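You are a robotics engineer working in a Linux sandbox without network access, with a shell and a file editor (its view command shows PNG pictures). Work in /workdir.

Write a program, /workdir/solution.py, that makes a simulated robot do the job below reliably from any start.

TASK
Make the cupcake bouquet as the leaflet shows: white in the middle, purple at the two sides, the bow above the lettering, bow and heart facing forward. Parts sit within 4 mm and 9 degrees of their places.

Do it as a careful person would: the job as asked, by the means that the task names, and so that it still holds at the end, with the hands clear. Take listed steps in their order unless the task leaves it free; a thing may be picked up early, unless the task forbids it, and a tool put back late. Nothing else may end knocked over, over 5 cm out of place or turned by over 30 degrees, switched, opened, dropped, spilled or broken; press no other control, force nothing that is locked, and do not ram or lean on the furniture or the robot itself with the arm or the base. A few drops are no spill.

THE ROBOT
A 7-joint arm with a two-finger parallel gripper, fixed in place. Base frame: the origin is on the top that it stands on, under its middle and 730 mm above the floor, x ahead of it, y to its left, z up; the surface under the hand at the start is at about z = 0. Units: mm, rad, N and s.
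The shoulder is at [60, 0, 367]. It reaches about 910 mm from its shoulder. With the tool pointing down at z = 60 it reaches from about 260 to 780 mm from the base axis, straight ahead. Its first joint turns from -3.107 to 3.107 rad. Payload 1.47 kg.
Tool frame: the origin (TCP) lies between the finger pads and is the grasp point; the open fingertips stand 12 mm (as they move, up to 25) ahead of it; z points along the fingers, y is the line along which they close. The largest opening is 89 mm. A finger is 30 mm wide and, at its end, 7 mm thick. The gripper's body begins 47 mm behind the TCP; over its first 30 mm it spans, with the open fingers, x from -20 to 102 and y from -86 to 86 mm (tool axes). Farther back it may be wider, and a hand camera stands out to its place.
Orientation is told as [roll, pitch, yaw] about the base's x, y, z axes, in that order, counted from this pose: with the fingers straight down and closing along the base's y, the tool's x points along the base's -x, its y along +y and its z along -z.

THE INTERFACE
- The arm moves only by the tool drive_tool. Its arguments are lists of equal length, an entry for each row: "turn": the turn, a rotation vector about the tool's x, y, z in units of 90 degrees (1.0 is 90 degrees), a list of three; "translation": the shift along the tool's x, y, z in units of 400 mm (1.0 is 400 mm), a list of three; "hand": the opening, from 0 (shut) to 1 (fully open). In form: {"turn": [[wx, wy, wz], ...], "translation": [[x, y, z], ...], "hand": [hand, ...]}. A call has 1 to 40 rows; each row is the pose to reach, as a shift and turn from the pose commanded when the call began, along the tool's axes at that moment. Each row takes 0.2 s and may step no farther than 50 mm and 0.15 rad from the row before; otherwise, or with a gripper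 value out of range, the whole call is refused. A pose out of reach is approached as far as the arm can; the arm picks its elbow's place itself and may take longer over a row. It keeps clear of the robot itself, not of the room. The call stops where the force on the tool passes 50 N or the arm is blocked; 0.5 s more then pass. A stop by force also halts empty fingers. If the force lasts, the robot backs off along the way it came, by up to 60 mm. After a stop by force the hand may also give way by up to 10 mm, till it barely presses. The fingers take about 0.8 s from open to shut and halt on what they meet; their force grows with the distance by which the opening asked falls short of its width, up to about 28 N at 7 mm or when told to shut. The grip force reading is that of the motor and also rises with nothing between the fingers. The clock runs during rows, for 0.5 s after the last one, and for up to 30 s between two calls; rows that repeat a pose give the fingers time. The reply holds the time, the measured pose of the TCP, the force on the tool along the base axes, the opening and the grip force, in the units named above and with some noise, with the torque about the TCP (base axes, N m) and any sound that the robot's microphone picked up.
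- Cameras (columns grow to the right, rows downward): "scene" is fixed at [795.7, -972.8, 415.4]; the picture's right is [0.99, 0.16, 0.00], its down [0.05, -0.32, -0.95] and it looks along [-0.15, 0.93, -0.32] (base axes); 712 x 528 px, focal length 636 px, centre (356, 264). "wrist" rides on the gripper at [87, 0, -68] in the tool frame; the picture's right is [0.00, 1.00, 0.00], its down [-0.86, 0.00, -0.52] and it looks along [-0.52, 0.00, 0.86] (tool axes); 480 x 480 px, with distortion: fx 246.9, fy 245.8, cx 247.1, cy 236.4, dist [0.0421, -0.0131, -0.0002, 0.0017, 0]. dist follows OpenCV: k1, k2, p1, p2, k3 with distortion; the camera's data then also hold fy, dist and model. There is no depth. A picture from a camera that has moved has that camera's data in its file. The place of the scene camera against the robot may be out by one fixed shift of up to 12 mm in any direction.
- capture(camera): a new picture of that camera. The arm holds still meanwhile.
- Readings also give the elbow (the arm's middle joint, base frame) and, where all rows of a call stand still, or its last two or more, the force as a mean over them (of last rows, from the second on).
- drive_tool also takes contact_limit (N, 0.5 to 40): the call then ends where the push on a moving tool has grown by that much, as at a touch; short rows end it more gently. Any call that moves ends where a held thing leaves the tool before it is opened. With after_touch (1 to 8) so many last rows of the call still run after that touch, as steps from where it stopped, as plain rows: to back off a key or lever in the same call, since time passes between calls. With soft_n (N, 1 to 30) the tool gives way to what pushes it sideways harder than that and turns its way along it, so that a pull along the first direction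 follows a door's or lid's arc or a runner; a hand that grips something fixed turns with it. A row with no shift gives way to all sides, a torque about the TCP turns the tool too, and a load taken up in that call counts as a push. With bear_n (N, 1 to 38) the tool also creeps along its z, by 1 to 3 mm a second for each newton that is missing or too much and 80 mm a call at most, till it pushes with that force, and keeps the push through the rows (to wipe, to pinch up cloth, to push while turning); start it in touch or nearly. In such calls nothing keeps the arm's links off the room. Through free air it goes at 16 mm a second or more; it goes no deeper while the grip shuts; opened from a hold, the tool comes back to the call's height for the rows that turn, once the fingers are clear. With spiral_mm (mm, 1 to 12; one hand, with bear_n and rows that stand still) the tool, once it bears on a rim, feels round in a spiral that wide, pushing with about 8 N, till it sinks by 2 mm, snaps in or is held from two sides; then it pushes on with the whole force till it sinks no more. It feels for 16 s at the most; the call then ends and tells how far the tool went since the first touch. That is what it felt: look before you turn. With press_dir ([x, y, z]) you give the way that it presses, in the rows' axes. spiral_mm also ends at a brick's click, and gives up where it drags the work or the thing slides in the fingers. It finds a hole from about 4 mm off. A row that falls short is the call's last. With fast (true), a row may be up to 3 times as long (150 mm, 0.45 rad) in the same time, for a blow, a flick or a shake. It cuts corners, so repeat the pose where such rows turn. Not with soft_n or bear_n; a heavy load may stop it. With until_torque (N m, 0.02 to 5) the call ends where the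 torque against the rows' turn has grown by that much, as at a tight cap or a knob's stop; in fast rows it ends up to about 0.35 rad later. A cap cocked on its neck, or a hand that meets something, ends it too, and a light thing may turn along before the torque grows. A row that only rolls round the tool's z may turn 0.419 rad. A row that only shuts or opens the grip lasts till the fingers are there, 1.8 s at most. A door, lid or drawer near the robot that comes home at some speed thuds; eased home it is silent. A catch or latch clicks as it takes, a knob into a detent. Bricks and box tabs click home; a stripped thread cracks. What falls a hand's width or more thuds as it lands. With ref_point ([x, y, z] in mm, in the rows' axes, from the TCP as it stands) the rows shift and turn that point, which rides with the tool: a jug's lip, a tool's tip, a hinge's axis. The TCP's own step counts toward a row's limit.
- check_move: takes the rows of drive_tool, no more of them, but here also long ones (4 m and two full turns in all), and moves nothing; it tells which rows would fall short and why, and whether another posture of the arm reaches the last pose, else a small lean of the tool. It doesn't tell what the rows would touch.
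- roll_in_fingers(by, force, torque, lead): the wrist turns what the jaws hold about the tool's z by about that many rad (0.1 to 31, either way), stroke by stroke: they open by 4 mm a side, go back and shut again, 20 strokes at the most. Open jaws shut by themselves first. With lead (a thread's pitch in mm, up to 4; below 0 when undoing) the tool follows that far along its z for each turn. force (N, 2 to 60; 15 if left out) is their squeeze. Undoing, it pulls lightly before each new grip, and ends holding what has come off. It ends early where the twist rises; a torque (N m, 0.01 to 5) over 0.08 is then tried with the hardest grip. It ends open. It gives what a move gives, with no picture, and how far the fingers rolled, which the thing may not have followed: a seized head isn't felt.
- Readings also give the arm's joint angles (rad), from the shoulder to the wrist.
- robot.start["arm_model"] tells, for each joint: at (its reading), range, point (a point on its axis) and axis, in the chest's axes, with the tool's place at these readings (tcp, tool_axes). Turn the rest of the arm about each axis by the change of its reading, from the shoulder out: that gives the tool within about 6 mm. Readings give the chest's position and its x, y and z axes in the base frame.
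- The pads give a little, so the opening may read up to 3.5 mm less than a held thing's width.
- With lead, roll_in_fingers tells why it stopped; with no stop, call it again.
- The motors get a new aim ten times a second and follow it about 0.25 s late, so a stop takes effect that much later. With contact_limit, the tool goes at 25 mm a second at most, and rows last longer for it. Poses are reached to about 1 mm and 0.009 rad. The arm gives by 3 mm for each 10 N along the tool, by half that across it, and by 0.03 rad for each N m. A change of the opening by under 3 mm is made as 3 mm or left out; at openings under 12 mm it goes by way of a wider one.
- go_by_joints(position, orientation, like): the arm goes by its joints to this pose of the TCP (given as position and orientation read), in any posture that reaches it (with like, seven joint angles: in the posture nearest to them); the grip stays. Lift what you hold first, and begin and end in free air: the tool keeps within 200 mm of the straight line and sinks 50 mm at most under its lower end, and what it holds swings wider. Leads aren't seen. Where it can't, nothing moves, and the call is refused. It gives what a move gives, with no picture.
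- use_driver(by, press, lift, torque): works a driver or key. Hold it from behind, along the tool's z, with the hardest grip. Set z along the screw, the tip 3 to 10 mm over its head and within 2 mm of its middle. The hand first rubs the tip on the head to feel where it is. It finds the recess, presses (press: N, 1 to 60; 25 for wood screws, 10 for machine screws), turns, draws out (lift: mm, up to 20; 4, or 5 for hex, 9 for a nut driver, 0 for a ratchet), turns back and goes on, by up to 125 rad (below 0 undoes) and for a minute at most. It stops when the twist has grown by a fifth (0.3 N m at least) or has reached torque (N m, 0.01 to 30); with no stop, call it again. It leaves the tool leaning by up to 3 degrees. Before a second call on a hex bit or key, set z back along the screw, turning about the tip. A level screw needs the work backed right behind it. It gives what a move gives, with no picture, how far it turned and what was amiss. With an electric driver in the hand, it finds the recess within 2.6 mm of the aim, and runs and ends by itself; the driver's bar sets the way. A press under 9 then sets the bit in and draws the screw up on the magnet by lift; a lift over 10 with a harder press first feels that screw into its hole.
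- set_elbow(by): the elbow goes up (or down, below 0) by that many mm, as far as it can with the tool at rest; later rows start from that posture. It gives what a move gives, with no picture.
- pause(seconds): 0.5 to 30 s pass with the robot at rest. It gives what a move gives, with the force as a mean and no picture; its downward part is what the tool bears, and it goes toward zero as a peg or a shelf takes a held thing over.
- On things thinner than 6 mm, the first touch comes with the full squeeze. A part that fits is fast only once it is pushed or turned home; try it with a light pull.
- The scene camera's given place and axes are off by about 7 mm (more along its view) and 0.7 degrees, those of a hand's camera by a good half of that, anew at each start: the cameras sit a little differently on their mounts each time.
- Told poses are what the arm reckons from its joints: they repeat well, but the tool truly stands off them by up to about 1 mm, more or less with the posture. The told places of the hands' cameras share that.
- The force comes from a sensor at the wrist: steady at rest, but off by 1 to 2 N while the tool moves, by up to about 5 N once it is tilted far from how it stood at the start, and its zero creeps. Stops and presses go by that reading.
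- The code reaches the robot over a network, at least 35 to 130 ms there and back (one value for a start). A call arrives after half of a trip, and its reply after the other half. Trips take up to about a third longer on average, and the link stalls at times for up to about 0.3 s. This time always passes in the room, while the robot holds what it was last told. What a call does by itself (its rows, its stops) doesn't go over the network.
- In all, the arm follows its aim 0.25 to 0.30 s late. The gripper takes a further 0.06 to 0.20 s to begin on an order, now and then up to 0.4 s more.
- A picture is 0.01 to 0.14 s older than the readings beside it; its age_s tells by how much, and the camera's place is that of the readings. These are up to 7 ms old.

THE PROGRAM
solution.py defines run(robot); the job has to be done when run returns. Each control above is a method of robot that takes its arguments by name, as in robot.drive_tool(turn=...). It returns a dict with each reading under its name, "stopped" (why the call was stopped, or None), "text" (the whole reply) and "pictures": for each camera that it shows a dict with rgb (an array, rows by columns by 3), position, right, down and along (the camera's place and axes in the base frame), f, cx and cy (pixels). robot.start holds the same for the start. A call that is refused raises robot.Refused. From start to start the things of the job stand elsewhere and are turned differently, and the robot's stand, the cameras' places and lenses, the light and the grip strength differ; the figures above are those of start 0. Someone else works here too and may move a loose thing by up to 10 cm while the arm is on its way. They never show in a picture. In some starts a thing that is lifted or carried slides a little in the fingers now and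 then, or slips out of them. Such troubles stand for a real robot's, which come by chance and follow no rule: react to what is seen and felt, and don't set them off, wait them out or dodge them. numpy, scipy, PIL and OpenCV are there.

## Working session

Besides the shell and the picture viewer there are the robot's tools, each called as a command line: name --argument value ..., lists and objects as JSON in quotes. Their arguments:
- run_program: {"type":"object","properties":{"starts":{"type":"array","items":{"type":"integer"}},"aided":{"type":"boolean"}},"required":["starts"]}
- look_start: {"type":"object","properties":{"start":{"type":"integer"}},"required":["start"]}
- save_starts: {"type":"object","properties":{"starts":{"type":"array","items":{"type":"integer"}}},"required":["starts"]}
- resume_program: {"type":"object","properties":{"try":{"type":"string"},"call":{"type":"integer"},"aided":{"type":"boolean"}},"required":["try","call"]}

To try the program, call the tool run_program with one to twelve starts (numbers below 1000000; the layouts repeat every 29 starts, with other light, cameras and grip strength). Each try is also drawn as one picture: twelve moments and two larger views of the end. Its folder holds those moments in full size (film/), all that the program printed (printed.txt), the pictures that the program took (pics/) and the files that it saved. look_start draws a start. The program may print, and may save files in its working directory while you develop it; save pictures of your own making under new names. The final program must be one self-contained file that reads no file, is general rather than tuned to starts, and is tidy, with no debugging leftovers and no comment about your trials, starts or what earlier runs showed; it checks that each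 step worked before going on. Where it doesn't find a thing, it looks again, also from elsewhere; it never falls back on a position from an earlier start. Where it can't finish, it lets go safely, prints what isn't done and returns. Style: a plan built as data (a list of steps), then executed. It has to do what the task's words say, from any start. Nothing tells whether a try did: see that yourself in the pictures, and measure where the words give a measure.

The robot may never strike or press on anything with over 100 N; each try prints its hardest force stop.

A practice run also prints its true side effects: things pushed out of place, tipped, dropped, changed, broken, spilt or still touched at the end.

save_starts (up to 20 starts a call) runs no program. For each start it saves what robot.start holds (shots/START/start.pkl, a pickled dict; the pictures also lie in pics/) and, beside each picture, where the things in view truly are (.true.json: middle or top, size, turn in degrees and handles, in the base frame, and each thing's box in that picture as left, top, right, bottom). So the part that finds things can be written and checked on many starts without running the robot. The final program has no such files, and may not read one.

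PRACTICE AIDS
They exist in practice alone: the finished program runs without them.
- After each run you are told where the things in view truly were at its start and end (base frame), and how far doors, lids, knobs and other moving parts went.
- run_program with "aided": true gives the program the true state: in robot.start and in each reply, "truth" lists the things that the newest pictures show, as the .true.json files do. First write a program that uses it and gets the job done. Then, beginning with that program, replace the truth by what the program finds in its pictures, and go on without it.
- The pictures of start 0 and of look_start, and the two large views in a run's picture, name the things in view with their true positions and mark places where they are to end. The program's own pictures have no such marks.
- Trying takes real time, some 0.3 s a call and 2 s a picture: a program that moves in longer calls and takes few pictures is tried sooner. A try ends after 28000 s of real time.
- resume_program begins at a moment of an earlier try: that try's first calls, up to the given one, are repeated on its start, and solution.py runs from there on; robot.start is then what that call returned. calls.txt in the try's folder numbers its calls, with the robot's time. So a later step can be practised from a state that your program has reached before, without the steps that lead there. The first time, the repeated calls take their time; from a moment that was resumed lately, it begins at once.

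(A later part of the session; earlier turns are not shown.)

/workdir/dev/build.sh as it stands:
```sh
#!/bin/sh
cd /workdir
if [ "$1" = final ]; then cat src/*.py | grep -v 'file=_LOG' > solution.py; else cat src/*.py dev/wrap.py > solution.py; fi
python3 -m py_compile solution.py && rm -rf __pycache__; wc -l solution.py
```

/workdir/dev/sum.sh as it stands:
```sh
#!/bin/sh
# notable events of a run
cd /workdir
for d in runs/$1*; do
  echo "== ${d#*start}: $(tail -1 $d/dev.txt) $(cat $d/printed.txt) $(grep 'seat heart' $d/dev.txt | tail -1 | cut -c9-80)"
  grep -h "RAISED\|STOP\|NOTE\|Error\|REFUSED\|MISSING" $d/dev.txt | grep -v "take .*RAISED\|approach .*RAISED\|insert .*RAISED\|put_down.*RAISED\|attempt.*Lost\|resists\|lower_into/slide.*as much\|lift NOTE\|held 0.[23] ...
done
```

run_program --starts '[224,225,226,227,228,229,230,231,232,233,243,252]'

```text
start 224: the program ran to its end; ended at 707 s after 529 calls; force stops 0; side effects: none; picture: runs/073_start224/film.png
truly, at the start (base frame, mm): bouquet pot middle [373.0, -149.0, 59.0], turned -87.0 degrees; green stem cup middle [787.0, -200.0, 27.0], turned 149.0 degrees; green stem cup middle [660.0, -188.0, 20.0], turned 170.0 degrees; green stem cup middle [662.0, -289.0, 29.0], turned 176.0 degrees; green stem cup middle [598.0, -12.0, 19.0], turned 5.0 degrees; green stem cup middle [544.0, -101.0, 19.0], turned -162.0 degrees; green stem cup middle [522.0, -280.0, 29.0], turned 176.0 degrees; green stem cup middle [592.0, -285.0, 29.0], turned 176.0 degrees; white rose cupcake middle [170.0, -186.0, 28.0], turned 90.0 degrees; purple rose cupcake middle [78.0, -310.0, 26.0], turned 39.0 degrees; pink rose cupcake middle [240.0, -186.0, 28.0], turned -176.0 degrees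; pink rose cupcake middle [-59.0, -242.0, 24.0], turned 111.0 degrees; purple rose cupcake middle [240.0, -260.0, 28.0], turned -82.0 degrees; pink rose cupcake middle [100.0, -186.0, 28.0], turned -35.0 degrees; pink rose cupcake middle [246.0, -362.0, 24.0], turned -157.0 degrees; pink bow pick middle [732.0, -294.0, 55.0], turned 176.0 degrees
truly, at the end (base frame, mm): bouquet pot middle [373.0, -149.0, 59.0], turned -88.0 degrees; green stem cup middle [320.0, -184.0, 99.0], turned -64.0 degrees; green stem cup middle [376.0, -149.0, 117.0], turned 162.0 degrees; green stem cup middle [317.0, -118.0, 99.0], turned -9.0 degrees; green stem cup middle [435.0, -180.0, 99.0], turned 26.0 degrees; green stem cup middle [373.0, -82.0, 99.0], turned -153.0 degrees; green stem cup middle [432.0, -113.0, 99.0], turned 149.0 degrees; green stem cup middle [379.0, -215.0, 99.0], turned 151.0 degrees; white rose cupcake middle [376.0, -149.0, 145.0], turned 138.0 degrees; purple rose cupcake middle [373.0, -69.0, 124.0], turned 118.0 degrees; pink rose cupcake middle [443.0, -106.0, 124.0], turned -81.0 degrees; pink rose cupcake middle [305.0, -112.0, 124.0], turned -165.0 degrees; purple rose cupcake middle [379.0, -229.0, 124.0], turned -29.0 degrees; pink rose cupcake middle [309.0, -191.0, 124.0], turned 25.0 degrees; pink rose cupcake middle [447.0, -186.0, 124.0], turned -162.0 degrees; pink bow pick middle [279.0, -153.0, 112.0], turned -88.0 degrees

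start 225: the program ran to its end; ended at 732 s after 525 calls; force stops 0; side effects: none; picture: runs/073_start225/film.png
truly, at the start (base frame, mm): bouquet pot middle [299.0, 33.0, 59.0], turned 49.0 degrees; green stem cup middle [530.0, 322.0, 19.0], turned 125.0 degrees; green stem cup middle [446.0, 275.0, 19.0], turned -161.0 degrees; green stem cup middle [598.0, 166.0, 29.0], turned -135.0 degrees; green stem cup middle [496.0, 169.0, 29.0], turned -135.0 degrees; green stem cup middle [446.0, 119.0, 29.0], turned -135.0 degrees; green stem cup middle [568.0, -128.0, 19.0], turned -24.0 degrees; green stem cup middle [548.0, 117.0, 29.0], turned -135.0 degrees; white rose cupcake middle [150.0, -155.0, 28.0], turned 137.0 degrees; purple rose cupcake middle [271.0, -399.0, 24.0], turned -48.0 degrees; pink rose cupcake middle [198.0, -104.0, 28.0], turned -129.0 degrees; pink rose cupcake middle [54.0, -256.0, 28.0], turned -82.0 degrees; purple rose cupcake middle [394.0, -193.0, 24.0], turned 149.0 degrees; pink rose cupcake middle [102.0, -206.0, 28.0], turned 12.0 degrees; pink rose cupcake middle [296.0, -297.0, 24.0], turned 53.0 degrees; pink bow pick middle [647.0, 216.0, 55.0], turned -135.0 degrees
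truly, at the end (base frame, mm): bouquet pot middle [299.0, 33.0, 59.0], turned 49.0 degrees; green stem cup middle [253.0, -15.0, 99.0], turned 157.0 degrees; green stem cup middle [362.0, 23.0, 99.0], turned -115.0 degrees; green stem cup middle [319.0, -27.0, 99.0], turned -148.0 degrees; green stem cup middle [232.0, 48.0, 99.0], turned -20.0 degrees; green stem cup middle [275.0, 98.0, 99.0], turned -174.0 degrees; green stem cup middle [340.0, 86.0, 99.0], turned -7.0 degrees; green stem cup middle [297.0, 35.0, 117.0], turned -117.0 degrees; white rose cupcake middle [297.0, 35.0, 145.0], turned -155.0 degrees; purple rose cupcake middle [349.0, 96.0, 124.0], turned 14.0 degrees; pink rose cupcake middle [375.0, 20.0, 124.0], turned -42.0 degrees; pink rose cupcake middle [219.0, 51.0, 124.0], turned 133.0 degrees; purple rose cupcake middle [244.0, -24.0, 124.0], turned 115.0 degrees; pink rose cupcake middle [323.0, -40.0, 124.0], turned 94.0 degrees; pink rose cupcake middle [271.0, 111.0, 124.0], turned 152.0 degrees; pink bow pick middle [370.0, -29.0, 112.0], turned 48.0 degrees

start 226: the program ran to its end; ended at 722 s after 562 calls; force stops 0; side effects: none; picture: runs/073_start226/film.png
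truly, at the start (base frame, mm): bouquet pot middle [395.0, 50.0, 59.0], turned 131.0 degrees; green stem cup middle [718.0, 309.0, 27.0], turned 92.0 degrees; green stem cup middle [616.0, 218.0, 29.0], turned -135.0 degrees; green stem cup middle [706.0, -72.0, 19.0], turned 96.0 degrees; green stem cup middle [566.0, 169.0, 29.0], turned -135.0 degrees; green stem cup middle [517.0, 119.0, 29.0], turned -135.0 degrees; green stem cup middle [582.0, -13.0, 19.0], turned -170.0 degrees; green stem cup middle [707.0, 46.0, 19.0], turned 141.0 degrees; white rose cupcake middle [186.0, -133.0, 28.0], turned 132.0 degrees; purple rose cupcake middle [256.0, -347.0, 24.0], turned 15.0 degrees; pink rose cupcake middle [291.0, -99.0, 28.0], turned 23.0 degrees; pink rose cupcake middle [81.0, -289.0, 27.0], turned -29.0 degrees; purple rose cupcake middle [342.0, -163.0, 26.0], turned -21.0 degrees; pink rose cupcake middle [133.0, -179.0, 28.0], turned 7.0 degrees; pink rose cupcake middle [291.0, -264.0, 24.0], turned 56.0 degrees; pink bow pick middle [718.0, 216.0, 55.0], turned -135.0 degrees
truly, at the end (base frame, mm): bouquet pot middle [316.0, 42.0, 59.0], turned 132.0 degrees; green stem cup middle [249.0, 26.0, 99.0], turned -91.0 degrees; green stem cup middle [314.0, 40.0, 117.0], turned -157.0 degrees; green stem cup middle [379.0, 54.0, 99.0], turned 150.0 degrees; green stem cup middle [294.0, -23.0, 99.0], turned 164.0 degrees; green stem cup middle [270.0, 89.0, 99.0], turned -127.0 degrees; green stem cup middle [335.0, 103.0, 99.0], turned -143.0 degrees; green stem cup middle [359.0, -9.0, 99.0], turned 156.0 degrees; white rose cupcake middle [314.0, 41.0, 145.0], turned -156.0 degrees; purple rose cupcake middle [261.0, 99.0, 124.0], turned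 149.0 degrees; pink rose cupcake middle [290.0, -36.0, 124.0], turned 82.0 degrees; pink rose cupcake middle [236.0, 23.0, 124.0], turned -9.0 degrees; purple rose cupcake middle [367.0, -19.0, 124.0], turned 40.0 degrees; pink rose cupcake middle [339.0, 116.0, 124.0], turned 115.0 degrees; pink rose cupcake middle [392.0, 57.0, 124.0], turned 109.0 degrees; pink bow pick middle [386.0, 106.0, 112.0], turned 132.0 degrees

start 227: the program ran to its end; ended at 728 s after 536 calls; force stops 0; side effects: none; picture: runs/073_start227/film.png
truly, at the start (base frame, mm): bouquet pot middle [298.0, 211.0, 59.0], turned -96.0 degrees; green stem cup middle [124.0, 502.0, 19.0], turned 87.0 degrees; green stem cup middle [102.0, 370.0, 19.0], turned -91.0 degrees; green stem cup middle [405.0, 523.0, 29.0], turned -89.0 degrees; green stem cup middle [332.0, 452.0, 29.0], turned -89.0 degrees; green stem cup middle [101.0, 275.0, 19.0], turned -91.0 degrees; green stem cup middle [407.0, 383.0, 29.0], turned -89.0 degrees; green stem cup middle [406.0, 453.0, 29.0], turned -89.0 degrees; white rose cupcake middle [234.0, -38.0, 28.0], turned 177.0 degrees; purple rose cupcake middle [404.0, -108.0, 24.0], turned 10.0 degrees; pink rose cupcake middle [237.0, 31.0, 28.0], turned -89.0 degrees; pink rose cupcake middle [272.0, -234.0, 26.0], turned 172.0 degrees; purple rose cupcake middle [361.0, 55.0, 26.0], turned 73.0 degrees; pink rose cupcake middle [230.0, -108.0, 28.0], turned 52.0 degrees; pink rose cupcake middle [439.0, -29.0, 24.0], turned 80.0 degrees; pink bow pick middle [404.0, 593.0, 55.0], turned -89.0 degrees
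truly, at the end (base frame, mm): bouquet pot middle [298.0, 211.0, 59.0], turned -96.0 degrees; green stem cup middle [355.0, 172.0, 99.0], turned 29.0 degrees; green stem cup middle [241.0, 184.0, 99.0], turned -24.0 degrees; green stem cup middle [248.0, 250.0, 99.0], turned -16.0 degrees; green stem cup middle [362.0, 238.0, 99.0], turned -36.0 degrees; green stem cup middle [301.0, 211.0, 117.0], turned -133.0 degrees; green stem cup middle [295.0, 145.0, 99.0], turned 177.0 degrees; green stem cup middle [308.0, 277.0, 99.0], turned -80.0 degrees; white rose cupcake middle [300.0, 211.0, 145.0], turned -155.0 degrees; purple rose cupcake middle [293.0, 131.0, 124.0], turned 61.0 degrees; pink rose cupcake middle [228.0, 179.0, 124.0], turned -42.0 degrees; pink rose cupcake middle [375.0, 244.0, 124.0], turned -49.0 degrees; purple rose cupcake middle [310.0, 290.0, 124.0], turned 99.0 degrees; pink rose cupcake middle [237.0, 258.0, 124.0], turned 131.0 degrees; pink rose cupcake middle [366.0, 164.0, 124.0], turned 144.0 degrees; pink bow pick middle [205.0, 221.0, 112.0], turned -96.0 degrees

start 228: the program ran to its end; ended at 703 s after 511 calls; force stops 0; side effects: none; picture: runs/073_start228/film.png
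truly, at the start (base frame, mm): bouquet pot middle [297.0, -334.0, 59.0], turned -179.0 degrees; green stem cup middle [284.0, 151.0, 27.0], turned -6.0 degrees; green stem cup middle [196.0, 68.0, 19.0], turned 2.0 degrees; green stem cup middle [396.0, 27.0, 29.0], turned -79.0 degrees; green stem cup middle [110.0, -159.0, 19.0], turned 45.0 degrees; green stem cup middle [194.0, -172.0, 19.0], turned -3.0 degrees; green stem cup middle [458.0, -253.0, 19.0], turned 76.0 degrees; green stem cup middle [409.0, -42.0, 29.0], turned -79.0 degrees; white rose cupcake middle [208.0, -537.0, 28.0], turned 169.0 degrees; purple rose cupcake middle [384.0, -603.0, 24.0], turned -96.0 degrees; pink rose cupcake middle [221.0, -469.0, 28.0], turned -97.0 degrees; pink rose cupcake middle [217.0, -730.0, 26.0], turned 79.0 degrees; purple rose cupcake middle [383.0, -520.0, 24.0], turned -90.0 degrees; pink rose cupcake middle [194.0, -606.0, 28.0], turned 44.0 degrees; pink rose cupcake middle [280.0, -552.0, 28.0], turned 91.0 degrees; pink bow pick middle [383.0, 96.0, 55.0], turned -79.0 degrees
truly, at the end (base frame, mm): bouquet pot middle [297.0, -334.0, 59.0], turned -179.0 degrees; green stem cup middle [363.0, -336.0, 99.0], turned -141.0 degrees; green stem cup middle [296.0, -337.0, 117.0], turned -70.0 degrees; green stem cup middle [331.0, -394.0, 99.0], turned -29.0 degrees; green stem cup middle [263.0, -280.0, 99.0], turned 27.0 degrees; green stem cup middle [329.0, -279.0, 99.0], turned -61.0 degrees; green stem cup middle [231.0, -338.0, 99.0], turned 47.0 degrees; green stem cup middle [265.0, -395.0, 99.0], turned -58.0 degrees; white rose cupcake middle [295.0, -337.0, 145.0], turned -118.0 degrees; purple rose cupcake middle [377.0, -335.0,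 124.0], turned -39.0 degrees; pink rose cupcake middle [338.0, -406.0, 124.0], turned -45.0 degrees; pink rose cupcake middle [256.0, -268.0, 124.0], turned -15.0 degrees; purple rose cupcake middle [217.0, -339.0, 124.0], turned -48.0 degrees; pink rose cupcake middle [258.0, -407.0, 124.0], turned 13.0 degrees; pink rose cupcake middle [336.0, -267.0, 124.0], turned 125.0 degrees; pink bow pick middle [295.0, -240.0, 112.0], turned -179.0 degrees

start 229: the program ran to its end; ended at 763 s after 591 calls; force stops 0; side effects: none; picture: runs/073_start229/film.png
truly, at the start (base frame, mm): bouquet pot middle [330.0, 131.0, 59.0], turned -39.0 degrees; green stem cup middle [554.0, 430.0, 19.0], turned -167.0 degrees; green stem cup middle [662.0, 304.0, 29.0], turned -152.0 degrees; green stem cup middle [696.0, 239.0, 29.0], turned -152.0 degrees; green stem cup middle [464.0, 318.0, 19.0], turned -33.0 degrees; green stem cup middle [508.0, 123.0, 19.0], turned 42.0 degrees; green stem cup middle [572.0, 173.0, 29.0], turned -152.0 degrees; green stem cup middle [634.0, 206.0, 29.0], turned -152.0 degrees; white rose cupcake middle [227.0, -123.0, 28.0], turned 137.0 degrees; purple rose cupcake middle [212.0, -269.0, 28.0], turned 172.0 degrees; pink rose cupcake middle [275.0, -72.0, 28.0], turned -129.0 degrees; pink rose cupcake middle [131.0, -225.0, 28.0], turned -82.0 degrees; purple rose cupcake middle [402.0, -27.0, 24.0], turned 89.0 degrees; pink rose cupcake middle [179.0, -174.0, 28.0], turned 12.0 degrees; pink rose cupcake middle [385.0, -137.0, 26.0], turned 169.0 degrees; pink bow pick middle [758.0, 271.0, 55.0], turned -152.0 degrees
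truly, at the end (base frame, mm): bouquet pot middle [330.0, 131.0, 59.0], turned -39.0 degrees; green stem cup middle [270.0, 110.0, 99.0], turned 102.0 degrees; green stem cup middle [321.0, 68.0, 99.0], turned -113.0 degrees; green stem cup middle [332.0, 134.0, 117.0], turned 111.0 degrees; green stem cup middle [342.0, 199.0, 99.0], turned 49.0 degrees; green stem cup middle [280.0, 175.0, 99.0], turned 59.0 degrees; green stem cup middle [383.0, 92.0, 99.0], turned 167.0 degrees; green stem cup middle [394.0, 157.0, 99.0], turned 147.0 degrees; white rose cupcake middle [333.0, 134.0, 145.0], turned -170.0 degrees; purple rose cupcake middle [270.0, 184.0, 124.0], turned -118.0 degrees; pink rose cupcake middle [257.0, 106.0, 124.0], turned -85.0 degrees; pink rose cupcake middle [406.0, 162.0, 124.0], turned 41.0 degrees; purple rose cupcake middle [394.0, 83.0, 124.0], turned 118.0 degrees; pink rose cupcake middle [319.0, 55.0, 124.0], turned 83.0 degrees; pink rose cupcake middle [344.0, 213.0, 124.0], turned -73.0 degrees; pink bow pick middle [270.0, 58.0, 112.0], turned -39.0 degrees

start 230: the program ran to its end; ended at 752 s after 558 calls; force stops 0; side effects: none; picture: runs/073_start230/film.png
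truly, at the start (base frame, mm): bouquet pot middle [455.0, -124.0, 59.0], turned 148.0 degrees; green stem cup middle [169.0, -4.0, 19.0], turned -71.0 degrees; green stem cup middle [297.0, 215.0, 29.0], turned -58.0 degrees; green stem cup middle [360.0, 254.0, 29.0], turned -58.0 degrees; green stem cup middle [248.0, 44.0, 19.0], turned 40.0 degrees; green stem cup middle [333.0, 4.0, 19.0], turned -37.0 degrees; green stem cup middle [492.0, 142.0, 15.0], turned -157.0 degrees; green stem cup middle [397.0, 194.0, 29.0], turned -58.0 degrees; white rose cupcake middle [595.0, -326.0, 28.0], turned -131.0 degrees; purple rose cupcake middle [697.0, -316.0, 28.0], turned -84.0 degrees; pink rose cupcake middle [543.0, -280.0, 28.0], turned -37.0 degrees; pink rose cupcake middle [701.0, -417.0, 28.0], turned 10.0 degrees; purple rose cupcake middle [663.0, -140.0, 24.0], turned 128.0 degrees; pink rose cupcake middle [648.0, -372.0, 28.0], turned 104.0 degrees; pink rose cupcake middle [763.0, -177.0, 24.0], turned 27.0 degrees; pink bow pick middle [323.0, 314.0, 55.0], turned -58.0 degrees
truly, at the end (base frame, mm): bouquet pot middle [454.0, -123.0, 59.0], turned 149.0 degrees; green stem cup middle [454.0, -60.0, 99.0], turned -83.0 degrees; green stem cup middle [396.0, -92.0, 99.0], turned -64.0 degrees; green stem cup middle [451.0, -193.0, 99.0], turned -57.0 degrees; green stem cup middle [453.0, -126.0, 117.0], turned 25.0 degrees; green stem cup middle [509.0, -160.0, 99.0], turned -57.0 degrees; green stem cup middle [511.0, -94.0, 99.0], turned -92.0 degrees; green stem cup middle [394.0, -158.0, 99.0], turned -86.0 degrees; white rose cupcake middle [453.0, -127.0, 145.0], turned -132.0 degrees; purple rose cupcake middle [384.0, -85.0, 124.0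], turned 45.0 degrees; pink rose cupcake middle [451.0, -206.0, 124.0], turned -48.0 degrees; pink rose cupcake middle [454.0, -46.0, 124.0], turned 132.0 degrees; purple rose cupcake middle [521.0, -167.0, 124.0], turned 111.0 degrees; pink rose cupcake middle [383.0, -165.0, 124.0], turned -146.0 degrees; pink rose cupcake middle [523.0, -88.0, 124.0], turned 61.0 degrees; pink bow pick middle [503.0, -43.0, 112.0], turned 148.0 degrees

start 231: the program ran to its end; ended at 754 s after 557 calls; force stops 0; side effects: none; picture: runs/073_start231/film.png
truly, at the start (base frame, mm): bouquet pot middle [440.0, 197.0, 59.0], turned -1.0 degrees; green stem cup middle [321.0, 643.0, 27.0], turned 22.0 degrees; green stem cup middle [116.0, 371.0, 19.0], turned 173.0 degrees; green stem cup middle [390.0, 530.0, 29.0], turned -82.0 degrees; green stem cup middle [326.0, 451.0, 29.0], turned -82.0 degrees; green stem cup middle [201.0, 214.0, 19.0], turned -147.0 degrees; green stem cup middle [409.0, 392.0, 29.0], turned -82.0 degrees; green stem cup middle [400.0, 461.0, 29.0], turned -82.0 degrees; white rose cupcake middle [181.0, -57.0, 28.0], turned -169.0 degrees; purple rose cupcake middle [499.0, -147.0, 24.0], turned 149.0 degrees; pink rose cupcake middle [168.0, 12.0, 28.0], turned -75.0 degrees; pink rose cupcake middle [208.0, -194.0, 28.0], turned -28.0 degrees; purple rose cupcake middle [441.0, 43.0, 24.0], turned -48.0 degrees; pink rose cupcake middle [194.0, -125.0, 28.0], turned 66.0 degrees; pink rose cupcake middle [266.0, -86.0, 28.0], turned 178.0 degrees; pink bow pick middle [381.0, 600.0, 55.0], turned -82.0 degrees
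truly, at the end (base frame, mm): bouquet pot middle [440.0, 197.0, 59.0], turned -1.0 degrees; green stem cup middle [473.0, 142.0, 99.0], turned -147.0 degrees; green stem cup middle [374.0, 202.0, 99.0], turned 143.0 degrees; green stem cup middle [406.0, 143.0, 99.0], turned -52.0 degrees; green stem cup middle [475.0, 257.0, 99.0], turned -156.0 degrees; green stem cup middle [440.0, 200.0, 117.0], turned 179.0 degrees; green stem cup middle [507.0, 199.0, 99.0], turned -133.0 degrees; green stem cup middle [408.0, 258.0, 99.0], turned -119.0 degrees; white rose cupcake middle [439.0, 201.0, 145.0], turned -167.0 degrees; purple rose cupcake middle [521.0, 198.0, 124.0], turned -148.0 degrees; pink rose cupcake middle [480.0, 130.0, 124.0], turned -10.0 degrees; pink rose cupcake middle [482.0, 268.0, 124.0], turned 28.0 degrees; purple rose cupcake middle [361.0, 202.0, 124.0], turned 86.0 degrees; pink rose cupcake middle [399.0, 131.0, 124.0], turned 167.0 degrees; pink rose cupcake middle [401.0, 270.0, 124.0], turned -134.0 degrees; pink bow pick middle [439.0, 103.0, 112.0], turned -1.0 degrees

start 232: the program ran to its end; ended at 709 s after 530 calls; force stops 0; side effects: none; picture: runs/073_start232/film.png
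truly, at the start (base frame, mm): bouquet pot middle [533.0, -34.0, 59.0], turned -42.0 degrees; green stem cup middle [156.0, 225.0, 27.0], turned -65.0 degrees; green stem cup middle [195.0, 69.0, 19.0], turned 160.0 degrees; green stem cup middle [329.0, 173.0, 29.0], turned -45.0 degrees; green stem cup middle [264.0, 7.0, 19.0], turned 113.0 degrees; green stem cup middle [355.0, -27.0, 15.0], turned 151.0 degrees; green stem cup middle [601.0, 147.0, 19.0], turned 73.0 degrees; green stem cup middle [378.0, 124.0, 29.0], turned -45.0 degrees; white rose cupcake middle [616.0, -304.0, 28.0], turned -149.0 degrees; purple rose cupcake middle [760.0, -113.0, 24.0], turned 64.0 degrees; pink rose cupcake middle [580.0, -243.0, 28.0], turned -55.0 degrees; pink rose cupcake middle [792.0, -420.0, 26.0], turned -169.0 degrees; purple rose cupcake middle [650.0, -174.0, 28.0], turned 1.0 degrees; pink rose cupcake middle [652.0, -364.0, 28.0], turned 86.0 degrees; pink rose cupcake middle [680.0, -266.0, 28.0], turned 133.0 degrees; pink bow pick middle [279.0, 223.0, 55.0], turned -45.0 degrees
truly, at the end (base frame, mm): bouquet pot middle [533.0, -34.0, 59.0], turned -42.0 degrees; green stem cup middle [522.0, -96.0, 99.0], turned -143.0 degrees; green stem cup middle [473.0, -52.0, 99.0], turned 92.0 degrees; green stem cup middle [549.0, 33.0, 99.0], turned -55.0 degrees; green stem cup middle [486.0, 13.0, 99.0], turned 79.0 degrees; green stem cup middle [536.0, -31.0, 117.0], turned 164.0 degrees; green stem cup middle [585.0, -76.0, 99.0], turned 42.0 degrees; green stem cup middle [599.0, -11.0, 99.0], turned -103.0 degrees; white rose cupcake middle [536.0, -31.0, 145.0], turned -117.0 degrees; purple rose cupcake middle [595.0, -85.0, 124.0], turned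 35.0 degrees; pink rose cupcake middle [552.0, 47.0, 124.0], turned 7.0 degrees; pink rose cupcake middle [518.0, -109.0, 124.0], turned -79.0 degrees; purple rose cupcake middle [475.0, 22.0, 124.0], turned 65.0 degrees; pink rose cupcake middle [612.0, -7.0, 124.0], turned 147.0 degrees; pink rose cupcake middle [460.0, -56.0, 124.0], turned 69.0 degrees; pink bow pick middle [470.0, -103.0, 112.0], turned -42.0 degrees

start 233: the program ran to its end; ended at 709 s after 549 calls; force stops 0; side effects: none; picture: runs/073_start233/film.png
truly, at the start (base frame, mm): bouquet pot middle [382.0, -24.0, 59.0], turned -45.0 degrees; green stem cup middle [573.0, 358.0, 19.0], turned -8.0 degrees; green stem cup middle [421.0, 176.0, 19.0], turned 39.0 degrees; green stem cup middle [633.0, 131.0, 29.0], turned -135.0 degrees; green stem cup middle [531.0, 134.0, 29.0], turned -135.0 degrees; green stem cup middle [482.0, 84.0, 29.0], turned -135.0 degrees; green stem cup middle [604.0, -50.0, 19.0], turned -116.0 degrees; green stem cup middle [583.0, 81.0, 29.0], turned -135.0 degrees; white rose cupcake middle [135.0, -184.0, 28.0], turned 151.0 degrees; purple rose cupcake middle [160.0, -315.0, 28.0], turned -8.0 degrees; pink rose cupcake middle [169.0, -123.0, 28.0], turned -115.0 degrees; pink rose cupcake middle [67.0, -307.0, 28.0], turned -68.0 degrees; purple rose cupcake middle [430.0, -259.0, 24.0], turned -61.0 degrees; pink rose cupcake middle [101.0, -246.0, 28.0], turned 26.0 degrees; pink rose cupcake middle [200.0, -220.0, 28.0], turned 73.0 degrees; pink bow pick middle [682.0, 180.0, 55.0], turned -135.0 degrees
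truly, at the end (base frame, mm): bouquet pot middle [382.0, -24.0, 59.0], turned -45.0 degrees; green stem cup middle [448.0, -5.0, 99.0], turned -123.0 degrees; green stem cup middle [337.0, 25.0, 99.0], turned 65.0 degrees; green stem cup middle [384.0, -21.0, 117.0], turned -166.0 degrees; green stem cup middle [320.0, -39.0, 99.0], turned -142.0 degrees; green stem cup middle [431.0, -69.0, 99.0], turned -179.0 degrees; green stem cup middle [401.0, 42.0, 99.0], turned -113.0 degrees; green stem cup middle [367.0, -86.0, 99.0], turned 169.0 degrees; white rose cupcake middle [386.0, -22.0, 145.0], turned 152.0 degrees; purple rose cupcake middle [328.0, 35.0, 124.0], turned 91.0 degrees; pink rose cupcake middle [364.0, -99.0, 124.0], turned -134.0 degrees; pink rose cupcake middle [405.0, 55.0, 124.0], turned 43.0 degrees; purple rose cupcake middle [441.0, -78.0, 124.0], turned -103.0 degrees; pink rose cupcake middle [307.0, -42.0, 124.0], turned 83.0 degrees; pink rose cupcake middle [461.0, 0.0, 124.0], turned 76.0 degrees; pink bow pick middle [316.0, -91.0, 112.0], turned -45.0 degrees

start 243: the program ran to its end; ended at 734 s after 538 calls; force stops 0; side effects: none; picture: runs/073_start243/film.png
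truly, at the start (base frame, mm): bouquet pot middle [442.0, -74.0, 59.0], turned -135.0 degrees; green stem cup middle [726.0, 307.0, 15.0], turned 149.0 degrees; green stem cup middle [475.0, 322.0, 19.0], turned 139.0 degrees; green stem cup middle [721.0, 113.0, 29.0], turned -133.0 degrees; green stem cup middle [396.0, 229.0, 19.0], turned -72.0 degrees; green stem cup middle [265.0, 89.0, 19.0], turned -51.0 degrees; green stem cup middle [638.0, -21.0, 20.0], turned 138.0 degrees; green stem cup middle [645.0, 111.0, 24.0], turned 20.0 degrees; white rose cupcake middle [175.0, -172.0, 28.0], turned 148.0 degrees; purple rose cupcake middle [230.0, -316.0, 26.0], turned -115.0 degrees; pink rose cupcake middle [211.0, -112.0, 28.0], turned -118.0 degrees; pink rose cupcake middle [101.0, -291.0, 28.0], turned -71.0 degrees; purple rose cupcake middle [292.0, -127.0, 28.0], turned -23.0 degrees; pink rose cupcake middle [138.0, -232.0, 28.0], turned 23.0 degrees; pink rose cupcake middle [417.0, -243.0, 24.0], turned -7.0 degrees; pink bow pick middle [769.0, 164.0, 55.0], turned -133.0 degrees
truly, at the end (base frame, mm): bouquet pot middle [511.0, -54.0, 59.0], turned -133.0 degrees; green stem cup middle [449.0, -42.0, 99.0], turned -107.0 degrees; green stem cup middle [534.0, -120.0, 99.0], turned 110.0 degrees; green stem cup middle [578.0, -71.0, 99.0], turned -104.0 degrees; green stem cup middle [558.0, -8.0, 99.0], turned -159.0 degrees; green stem cup middle [494.0, 7.0, 99.0], turned -76.0 degrees; green stem cup middle [469.0, -105.0, 99.0], turned 65.0 degrees; green stem cup middle [513.0, -57.0, 117.0], turned 65.0 degrees; white rose cupcake middle [514.0, -56.0, 145.0], turned -150.0 degrees; purple rose cupcake middle [567.0, 3.0, 124.0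], turned -78.0 degrees; pink rose cupcake middle [436.0, -38.0, 124.0], turned -145.0 degrees; pink rose cupcake middle [538.0, -133.0, 124.0], turned 35.0 degrees; purple rose cupcake middle [459.0, -116.0, 124.0], turned -69.0 degrees; pink rose cupcake middle [490.0, 20.0, 124.0], turned 121.0 degrees; pink rose cupcake middle [592.0, -74.0, 124.0], turned -16.0 degrees; pink bow pick middle [442.0, 9.0, 112.0], turned -133.0 degrees

start 252: the program ran to its end; ended at 657 s after 496 calls; force stops 0; side effects: none; picture: runs/073_start252/film.png
truly, at the start (base frame, mm): bouquet pot middle [397.0, -415.0, 59.0], turned 174.0 degrees; green stem cup middle [706.0, -145.0, 19.0], turned 74.0 degrees; green stem cup middle [690.0, -281.0, 29.0], turned -180.0 degrees; green stem cup middle [690.0, -355.0, 29.0], turned -180.0 degrees; green stem cup middle [620.0, -281.0, 29.0], turned -180.0 degrees; green stem cup middle [550.0, -281.0, 29.0], turned -180.0 degrees; green stem cup middle [565.0, -448.0, 19.0], turned 165.0 degrees; green stem cup middle [590.0, -545.0, 19.0], turned 88.0 degrees; white rose cupcake middle [125.0, -267.0, 28.0], turned 98.0 degrees; purple rose cupcake middle [124.0, -494.0, 24.0], turned -72.0 degrees; pink rose cupcake middle [194.0, -257.0, 28.0], turned -168.0 degrees; pink rose cupcake middle [-50.0, -343.0, 27.0], turned 100.0 degrees; purple rose cupcake middle [204.0, -330.0, 28.0], turned -74.0 degrees; pink rose cupcake middle [55.0, -277.0, 28.0], turned -27.0 degrees; pink rose cupcake middle [221.0, -517.0, 24.0], turned 120.0 degrees; pink bow pick middle [760.0, -355.0, 55.0], turned -180.0 degrees
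truly, at the end (base frame, mm): bouquet pot middle [397.0, -415.0, 59.0], turned 174.0 degrees; green stem cup middle [463.0, -426.0, 99.0], turned 83.0 degrees; green stem cup middle [370.0, -358.0, 99.0], turned 146.0 degrees; green stem cup middle [397.0, -418.0, 117.0], turned 115.0 degrees; green stem cup middle [330.0, -411.0, 99.0], turned 141.0 degrees; green stem cup middle [436.0, -365.0, 99.0], turned 168.0 degrees; green stem cup middle [357.0, -472.0, 99.0], turned 158.0 degrees; green stem cup middle [423.0, -479.0, 99.0], turned 130.0 degrees; white rose cupcake middle [398.0, -418.0, 145.0], turned 114.0 degrees; purple rose cupcake middle [317.0, -409.0, 124.0], turned -116.0 degrees; pink rose cupcake middle [444.0, -354.0, 124.0], turned 171.0 degrees; pink rose cupcake middle [349.0, -483.0, 124.0], turned 180.0 degrees; purple rose cupcake middle [476.0, -427.0, 124.0], turned 71.0 degrees; pink rose cupcake middle [364.0, -345.0, 124.0], turned 65.0 degrees; pink rose cupcake middle [429.0, -492.0, 124.0], turned -156.0 degrees; pink bow pick middle [407.0, -322.0, 112.0], turned 174.0 degrees
```

```bash
cd /workdir; dev/sum.sh 073 140; cp -r src /tmp/src_073
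```

```text
== 224: real 1031 cpu 83 calls 530 pics 141  heart back 3 score 0.64 tilt 0.3 0.3 [-0.29 -0.1   0.33] 
   held 0.43 [-0.24 -0.23  2.05] [ 0.02 -6.29  0.02] NOTE
434 STOP fetch/take/close_on/grip stopped in row 1: the held thing left the tool
== 225: real 1142 cpu 137 calls 526 pics 138  heart back 3 score 0.49 tilt 1.4 1.5 [-1.95 -0.4   0.56] 
408 STOP insert/hover_over/go_to_work/go/travel/<genexpr>/swing the held thing left the tool
== 226: real 1181 cpu 182 calls 563 pics 144  heart back 3 score 0.63 tilt 1.4 1.6 [ 2.95 -0.11  0.62] 
c50 p19 locate_seat [stem cup@right [V]] RAISED Lost('the pot is not where it was')
   held 0.63 [ 2.37 -0.01 -0.89] [0.01 5.66 0.02] NOTE
355 STOP fetch/set_aside/put_down/let_down/slide stopped in row 35: TOUCH
470 STOP fetch/take/close_on/grip stopped in row 1: the held thing left the tool
== 227: real 994 cpu 75 calls 537 pics 138  heart back 3 score 0.77 tilt 1.3 1.3 [ 0.2  -2.3   0.01] 
== 228: real 1055 cpu 100 calls 512 pics 136  heart back 3 score 0.66 tilt 0.5 0.8 [-0.32  0.32  0.04] 
   seat bow front 1 score 0.33 tilt 2.2 2.2 [ 0.02 -1.09  0.25] NOTE
== 229: real 1201 cpu 118 calls 592 pics 159  heart back 3 score 0.75 tilt 2.9 2.9 [3.26 0.4  0.58] 
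c38 p17 sight [<stem cup [554.4 429.5  28.9] t0.1> [V V]] RAISED Lost('the stem cup is not where it was')
   held 0.90 [ 4.09  0.22 -4.01] [-0.11 -1.69  0.1 ] NOTE
431 STOP insert/hover_over/go_to_work/go/travel/<genexpr>/swing the held thing left the tool
   held 0.52 [-0.52  0.    2.  ] [ 0.06 -5.63 -0.03] NOTE
   gauge 0.64 0.93 [ 2.8  -0.3   0.77] [ 0.31 -0.18  0.74] NOTE
c548 p147 attempt [bow@front] RAISED Trouble('the bow has shifted')
== 230: real 1090 cpu 98 calls 559 pics 156  heart back 3 score 0.66 tilt 0.3 0.4 [ 0.15 -0.01  0.44] 
c186 p55 sight [<stem cup [248.5  43.   29.1] t0.0> [V V]] RAISED Lost('the stem cup is not where it was')
   held 0.81 [ 4.04 -0.24 -6.59] [ 0.06 -5.71 -0.02] NOTE
   held 0.57 [-1.42  0.14  2.52] [ 0.09 -0.6   0.02] NOTE
== 231: real 1164 cpu 176 calls 558 pics 137  heart back 3 score 0.66 tilt 0.6 1.1 [-0.17  0.25 -0.41] 
303 STOP fetch/take/withdraw/slide stopped in row 1: the held thing left the tool
   held 0.44 [ 0.97 -0.22  3.92] [ 0.03  2.78 -0.01] NOTE
427 STOP fetch/set_aside/take/withdraw/slide stopped in row 1: the held thing left the tool
== 232: real 983 cpu 77 calls 531 pics 141  heart back 3 score 0.78 tilt 0.4 0.4 [0.08 0.28 0.03] 
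271 STOP fetch/take/close_on/grip stopped in row 1: the held thing left the tool
294 STOP fetch/take/close_on/grip stopped in row 1: the held thing left the tool
324 STOP fetch/take/close_on/grip stopped in row 1: the held thing left the tool
   held 0.79 [ 0.34 -0.15  2.75] [-0.04  5.37  0.01] NOTE
397 STOP fetch/set_aside/put_down/let_down/slide stopped in row 36: TOUCH
432 STOP fetch/take/close_on/grip stopped in row 1: the held thing left the tool
== 233: real 1091 cpu 129 calls 550 pics 141  heart back 3 score 0.74 tilt 0.3 0.3 [ 0.18  0.03 -0.17] 
251 STOP fetch/take/close_on/grip stopped in row 1: the held thing left the tool
315 STOP fetch/take/close_on/grip stopped in row 1: the held thing left the tool
401 STOP insert/hover_over/go_to_work/go/travel/<genexpr>/swing the held thing left the tool
423 STOP fetch/take/close_on/grip stopped in row 1: the held thing left the tool
   gauge 0.64 0.00 [ 0.93 -0.75 -3.77] [ 0.96 -0.45 -3.78] NOTE
c518 p132 attempt [bow@front] RAISED Trouble('the bow did not go in')
== 243: real 1036 cpu 77 calls 539 pics 145  heart back 3 score 0.68 tilt 2.2 2.2 [4.19 0.92 0.3 ] 
c251 p75 attempt [purple cupcake@left] RAISED Trouble('the purple cupcake has shifted')
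== 252: real 931 cpu 60 calls 497 pics 135  heart back 3 score 0.69 tilt 2.3 2.4 [ 1.13 -4.29  0.44] 
c298 p87 attempt [pink cupcake@back right] RAISED Trouble('the pink cupcake has shifted')
```

View /workdir/runs/073_start229/film.png

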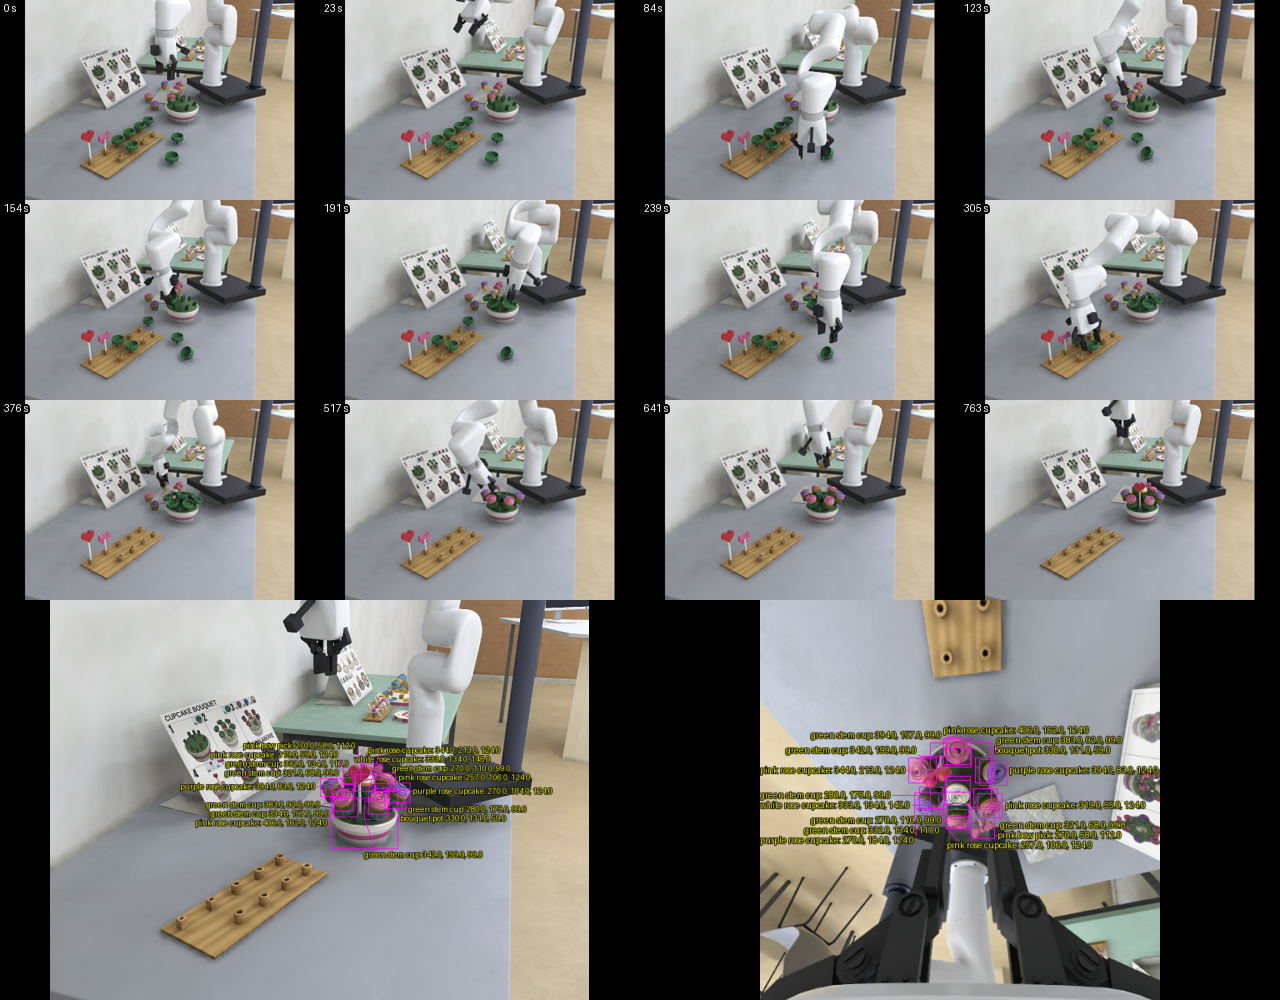

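```bash
cd /workdir; dev/build.sh final; awk 'length>120' solution.py | wc -l; grep -c _LOG solution.py; grep -n "print(\|open(" solution.py; python3 -m pyflakes solution.py 2>&1 | head; sed -n 1,30p solution.py; cp solution.py /tmp/final_074.py
```

```text
2072 solution.py
0
0
2071:        print(f'Stopped because {trouble}. Not done: {", ".join(left) or "the last check"}.')
python3.13: No module named pyflakes
"""Builds the cupcake bouquet: seven stem cups, seven cupcakes, then the heart and the bow.

Everything is found with the wrist camera, by fitting shape models to the edges in its pictures.
Grips and paths are chosen with a model of the arm and of what stands on the table.
Lengths are in mm, angles in rad, forces in N.
"""
import contextlib
import copy
import functools
import heapq
import itertools
import math
from collections import Counter, namedtuple

import cv2
import numpy as np
from scipy.optimize import minimize
from scipy.spatial.transform import Rotation


# ---------------------------------------------------------------- poses (4 x 4 matrices)

X, Y, Z = np.eye(3)
DEG = math.pi / 180


def unit(v):
    v = np.asarray(v, float)
    return v / (np.linalg.norm(v, axis=-1, keepdims=True) + 1e-12)
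```

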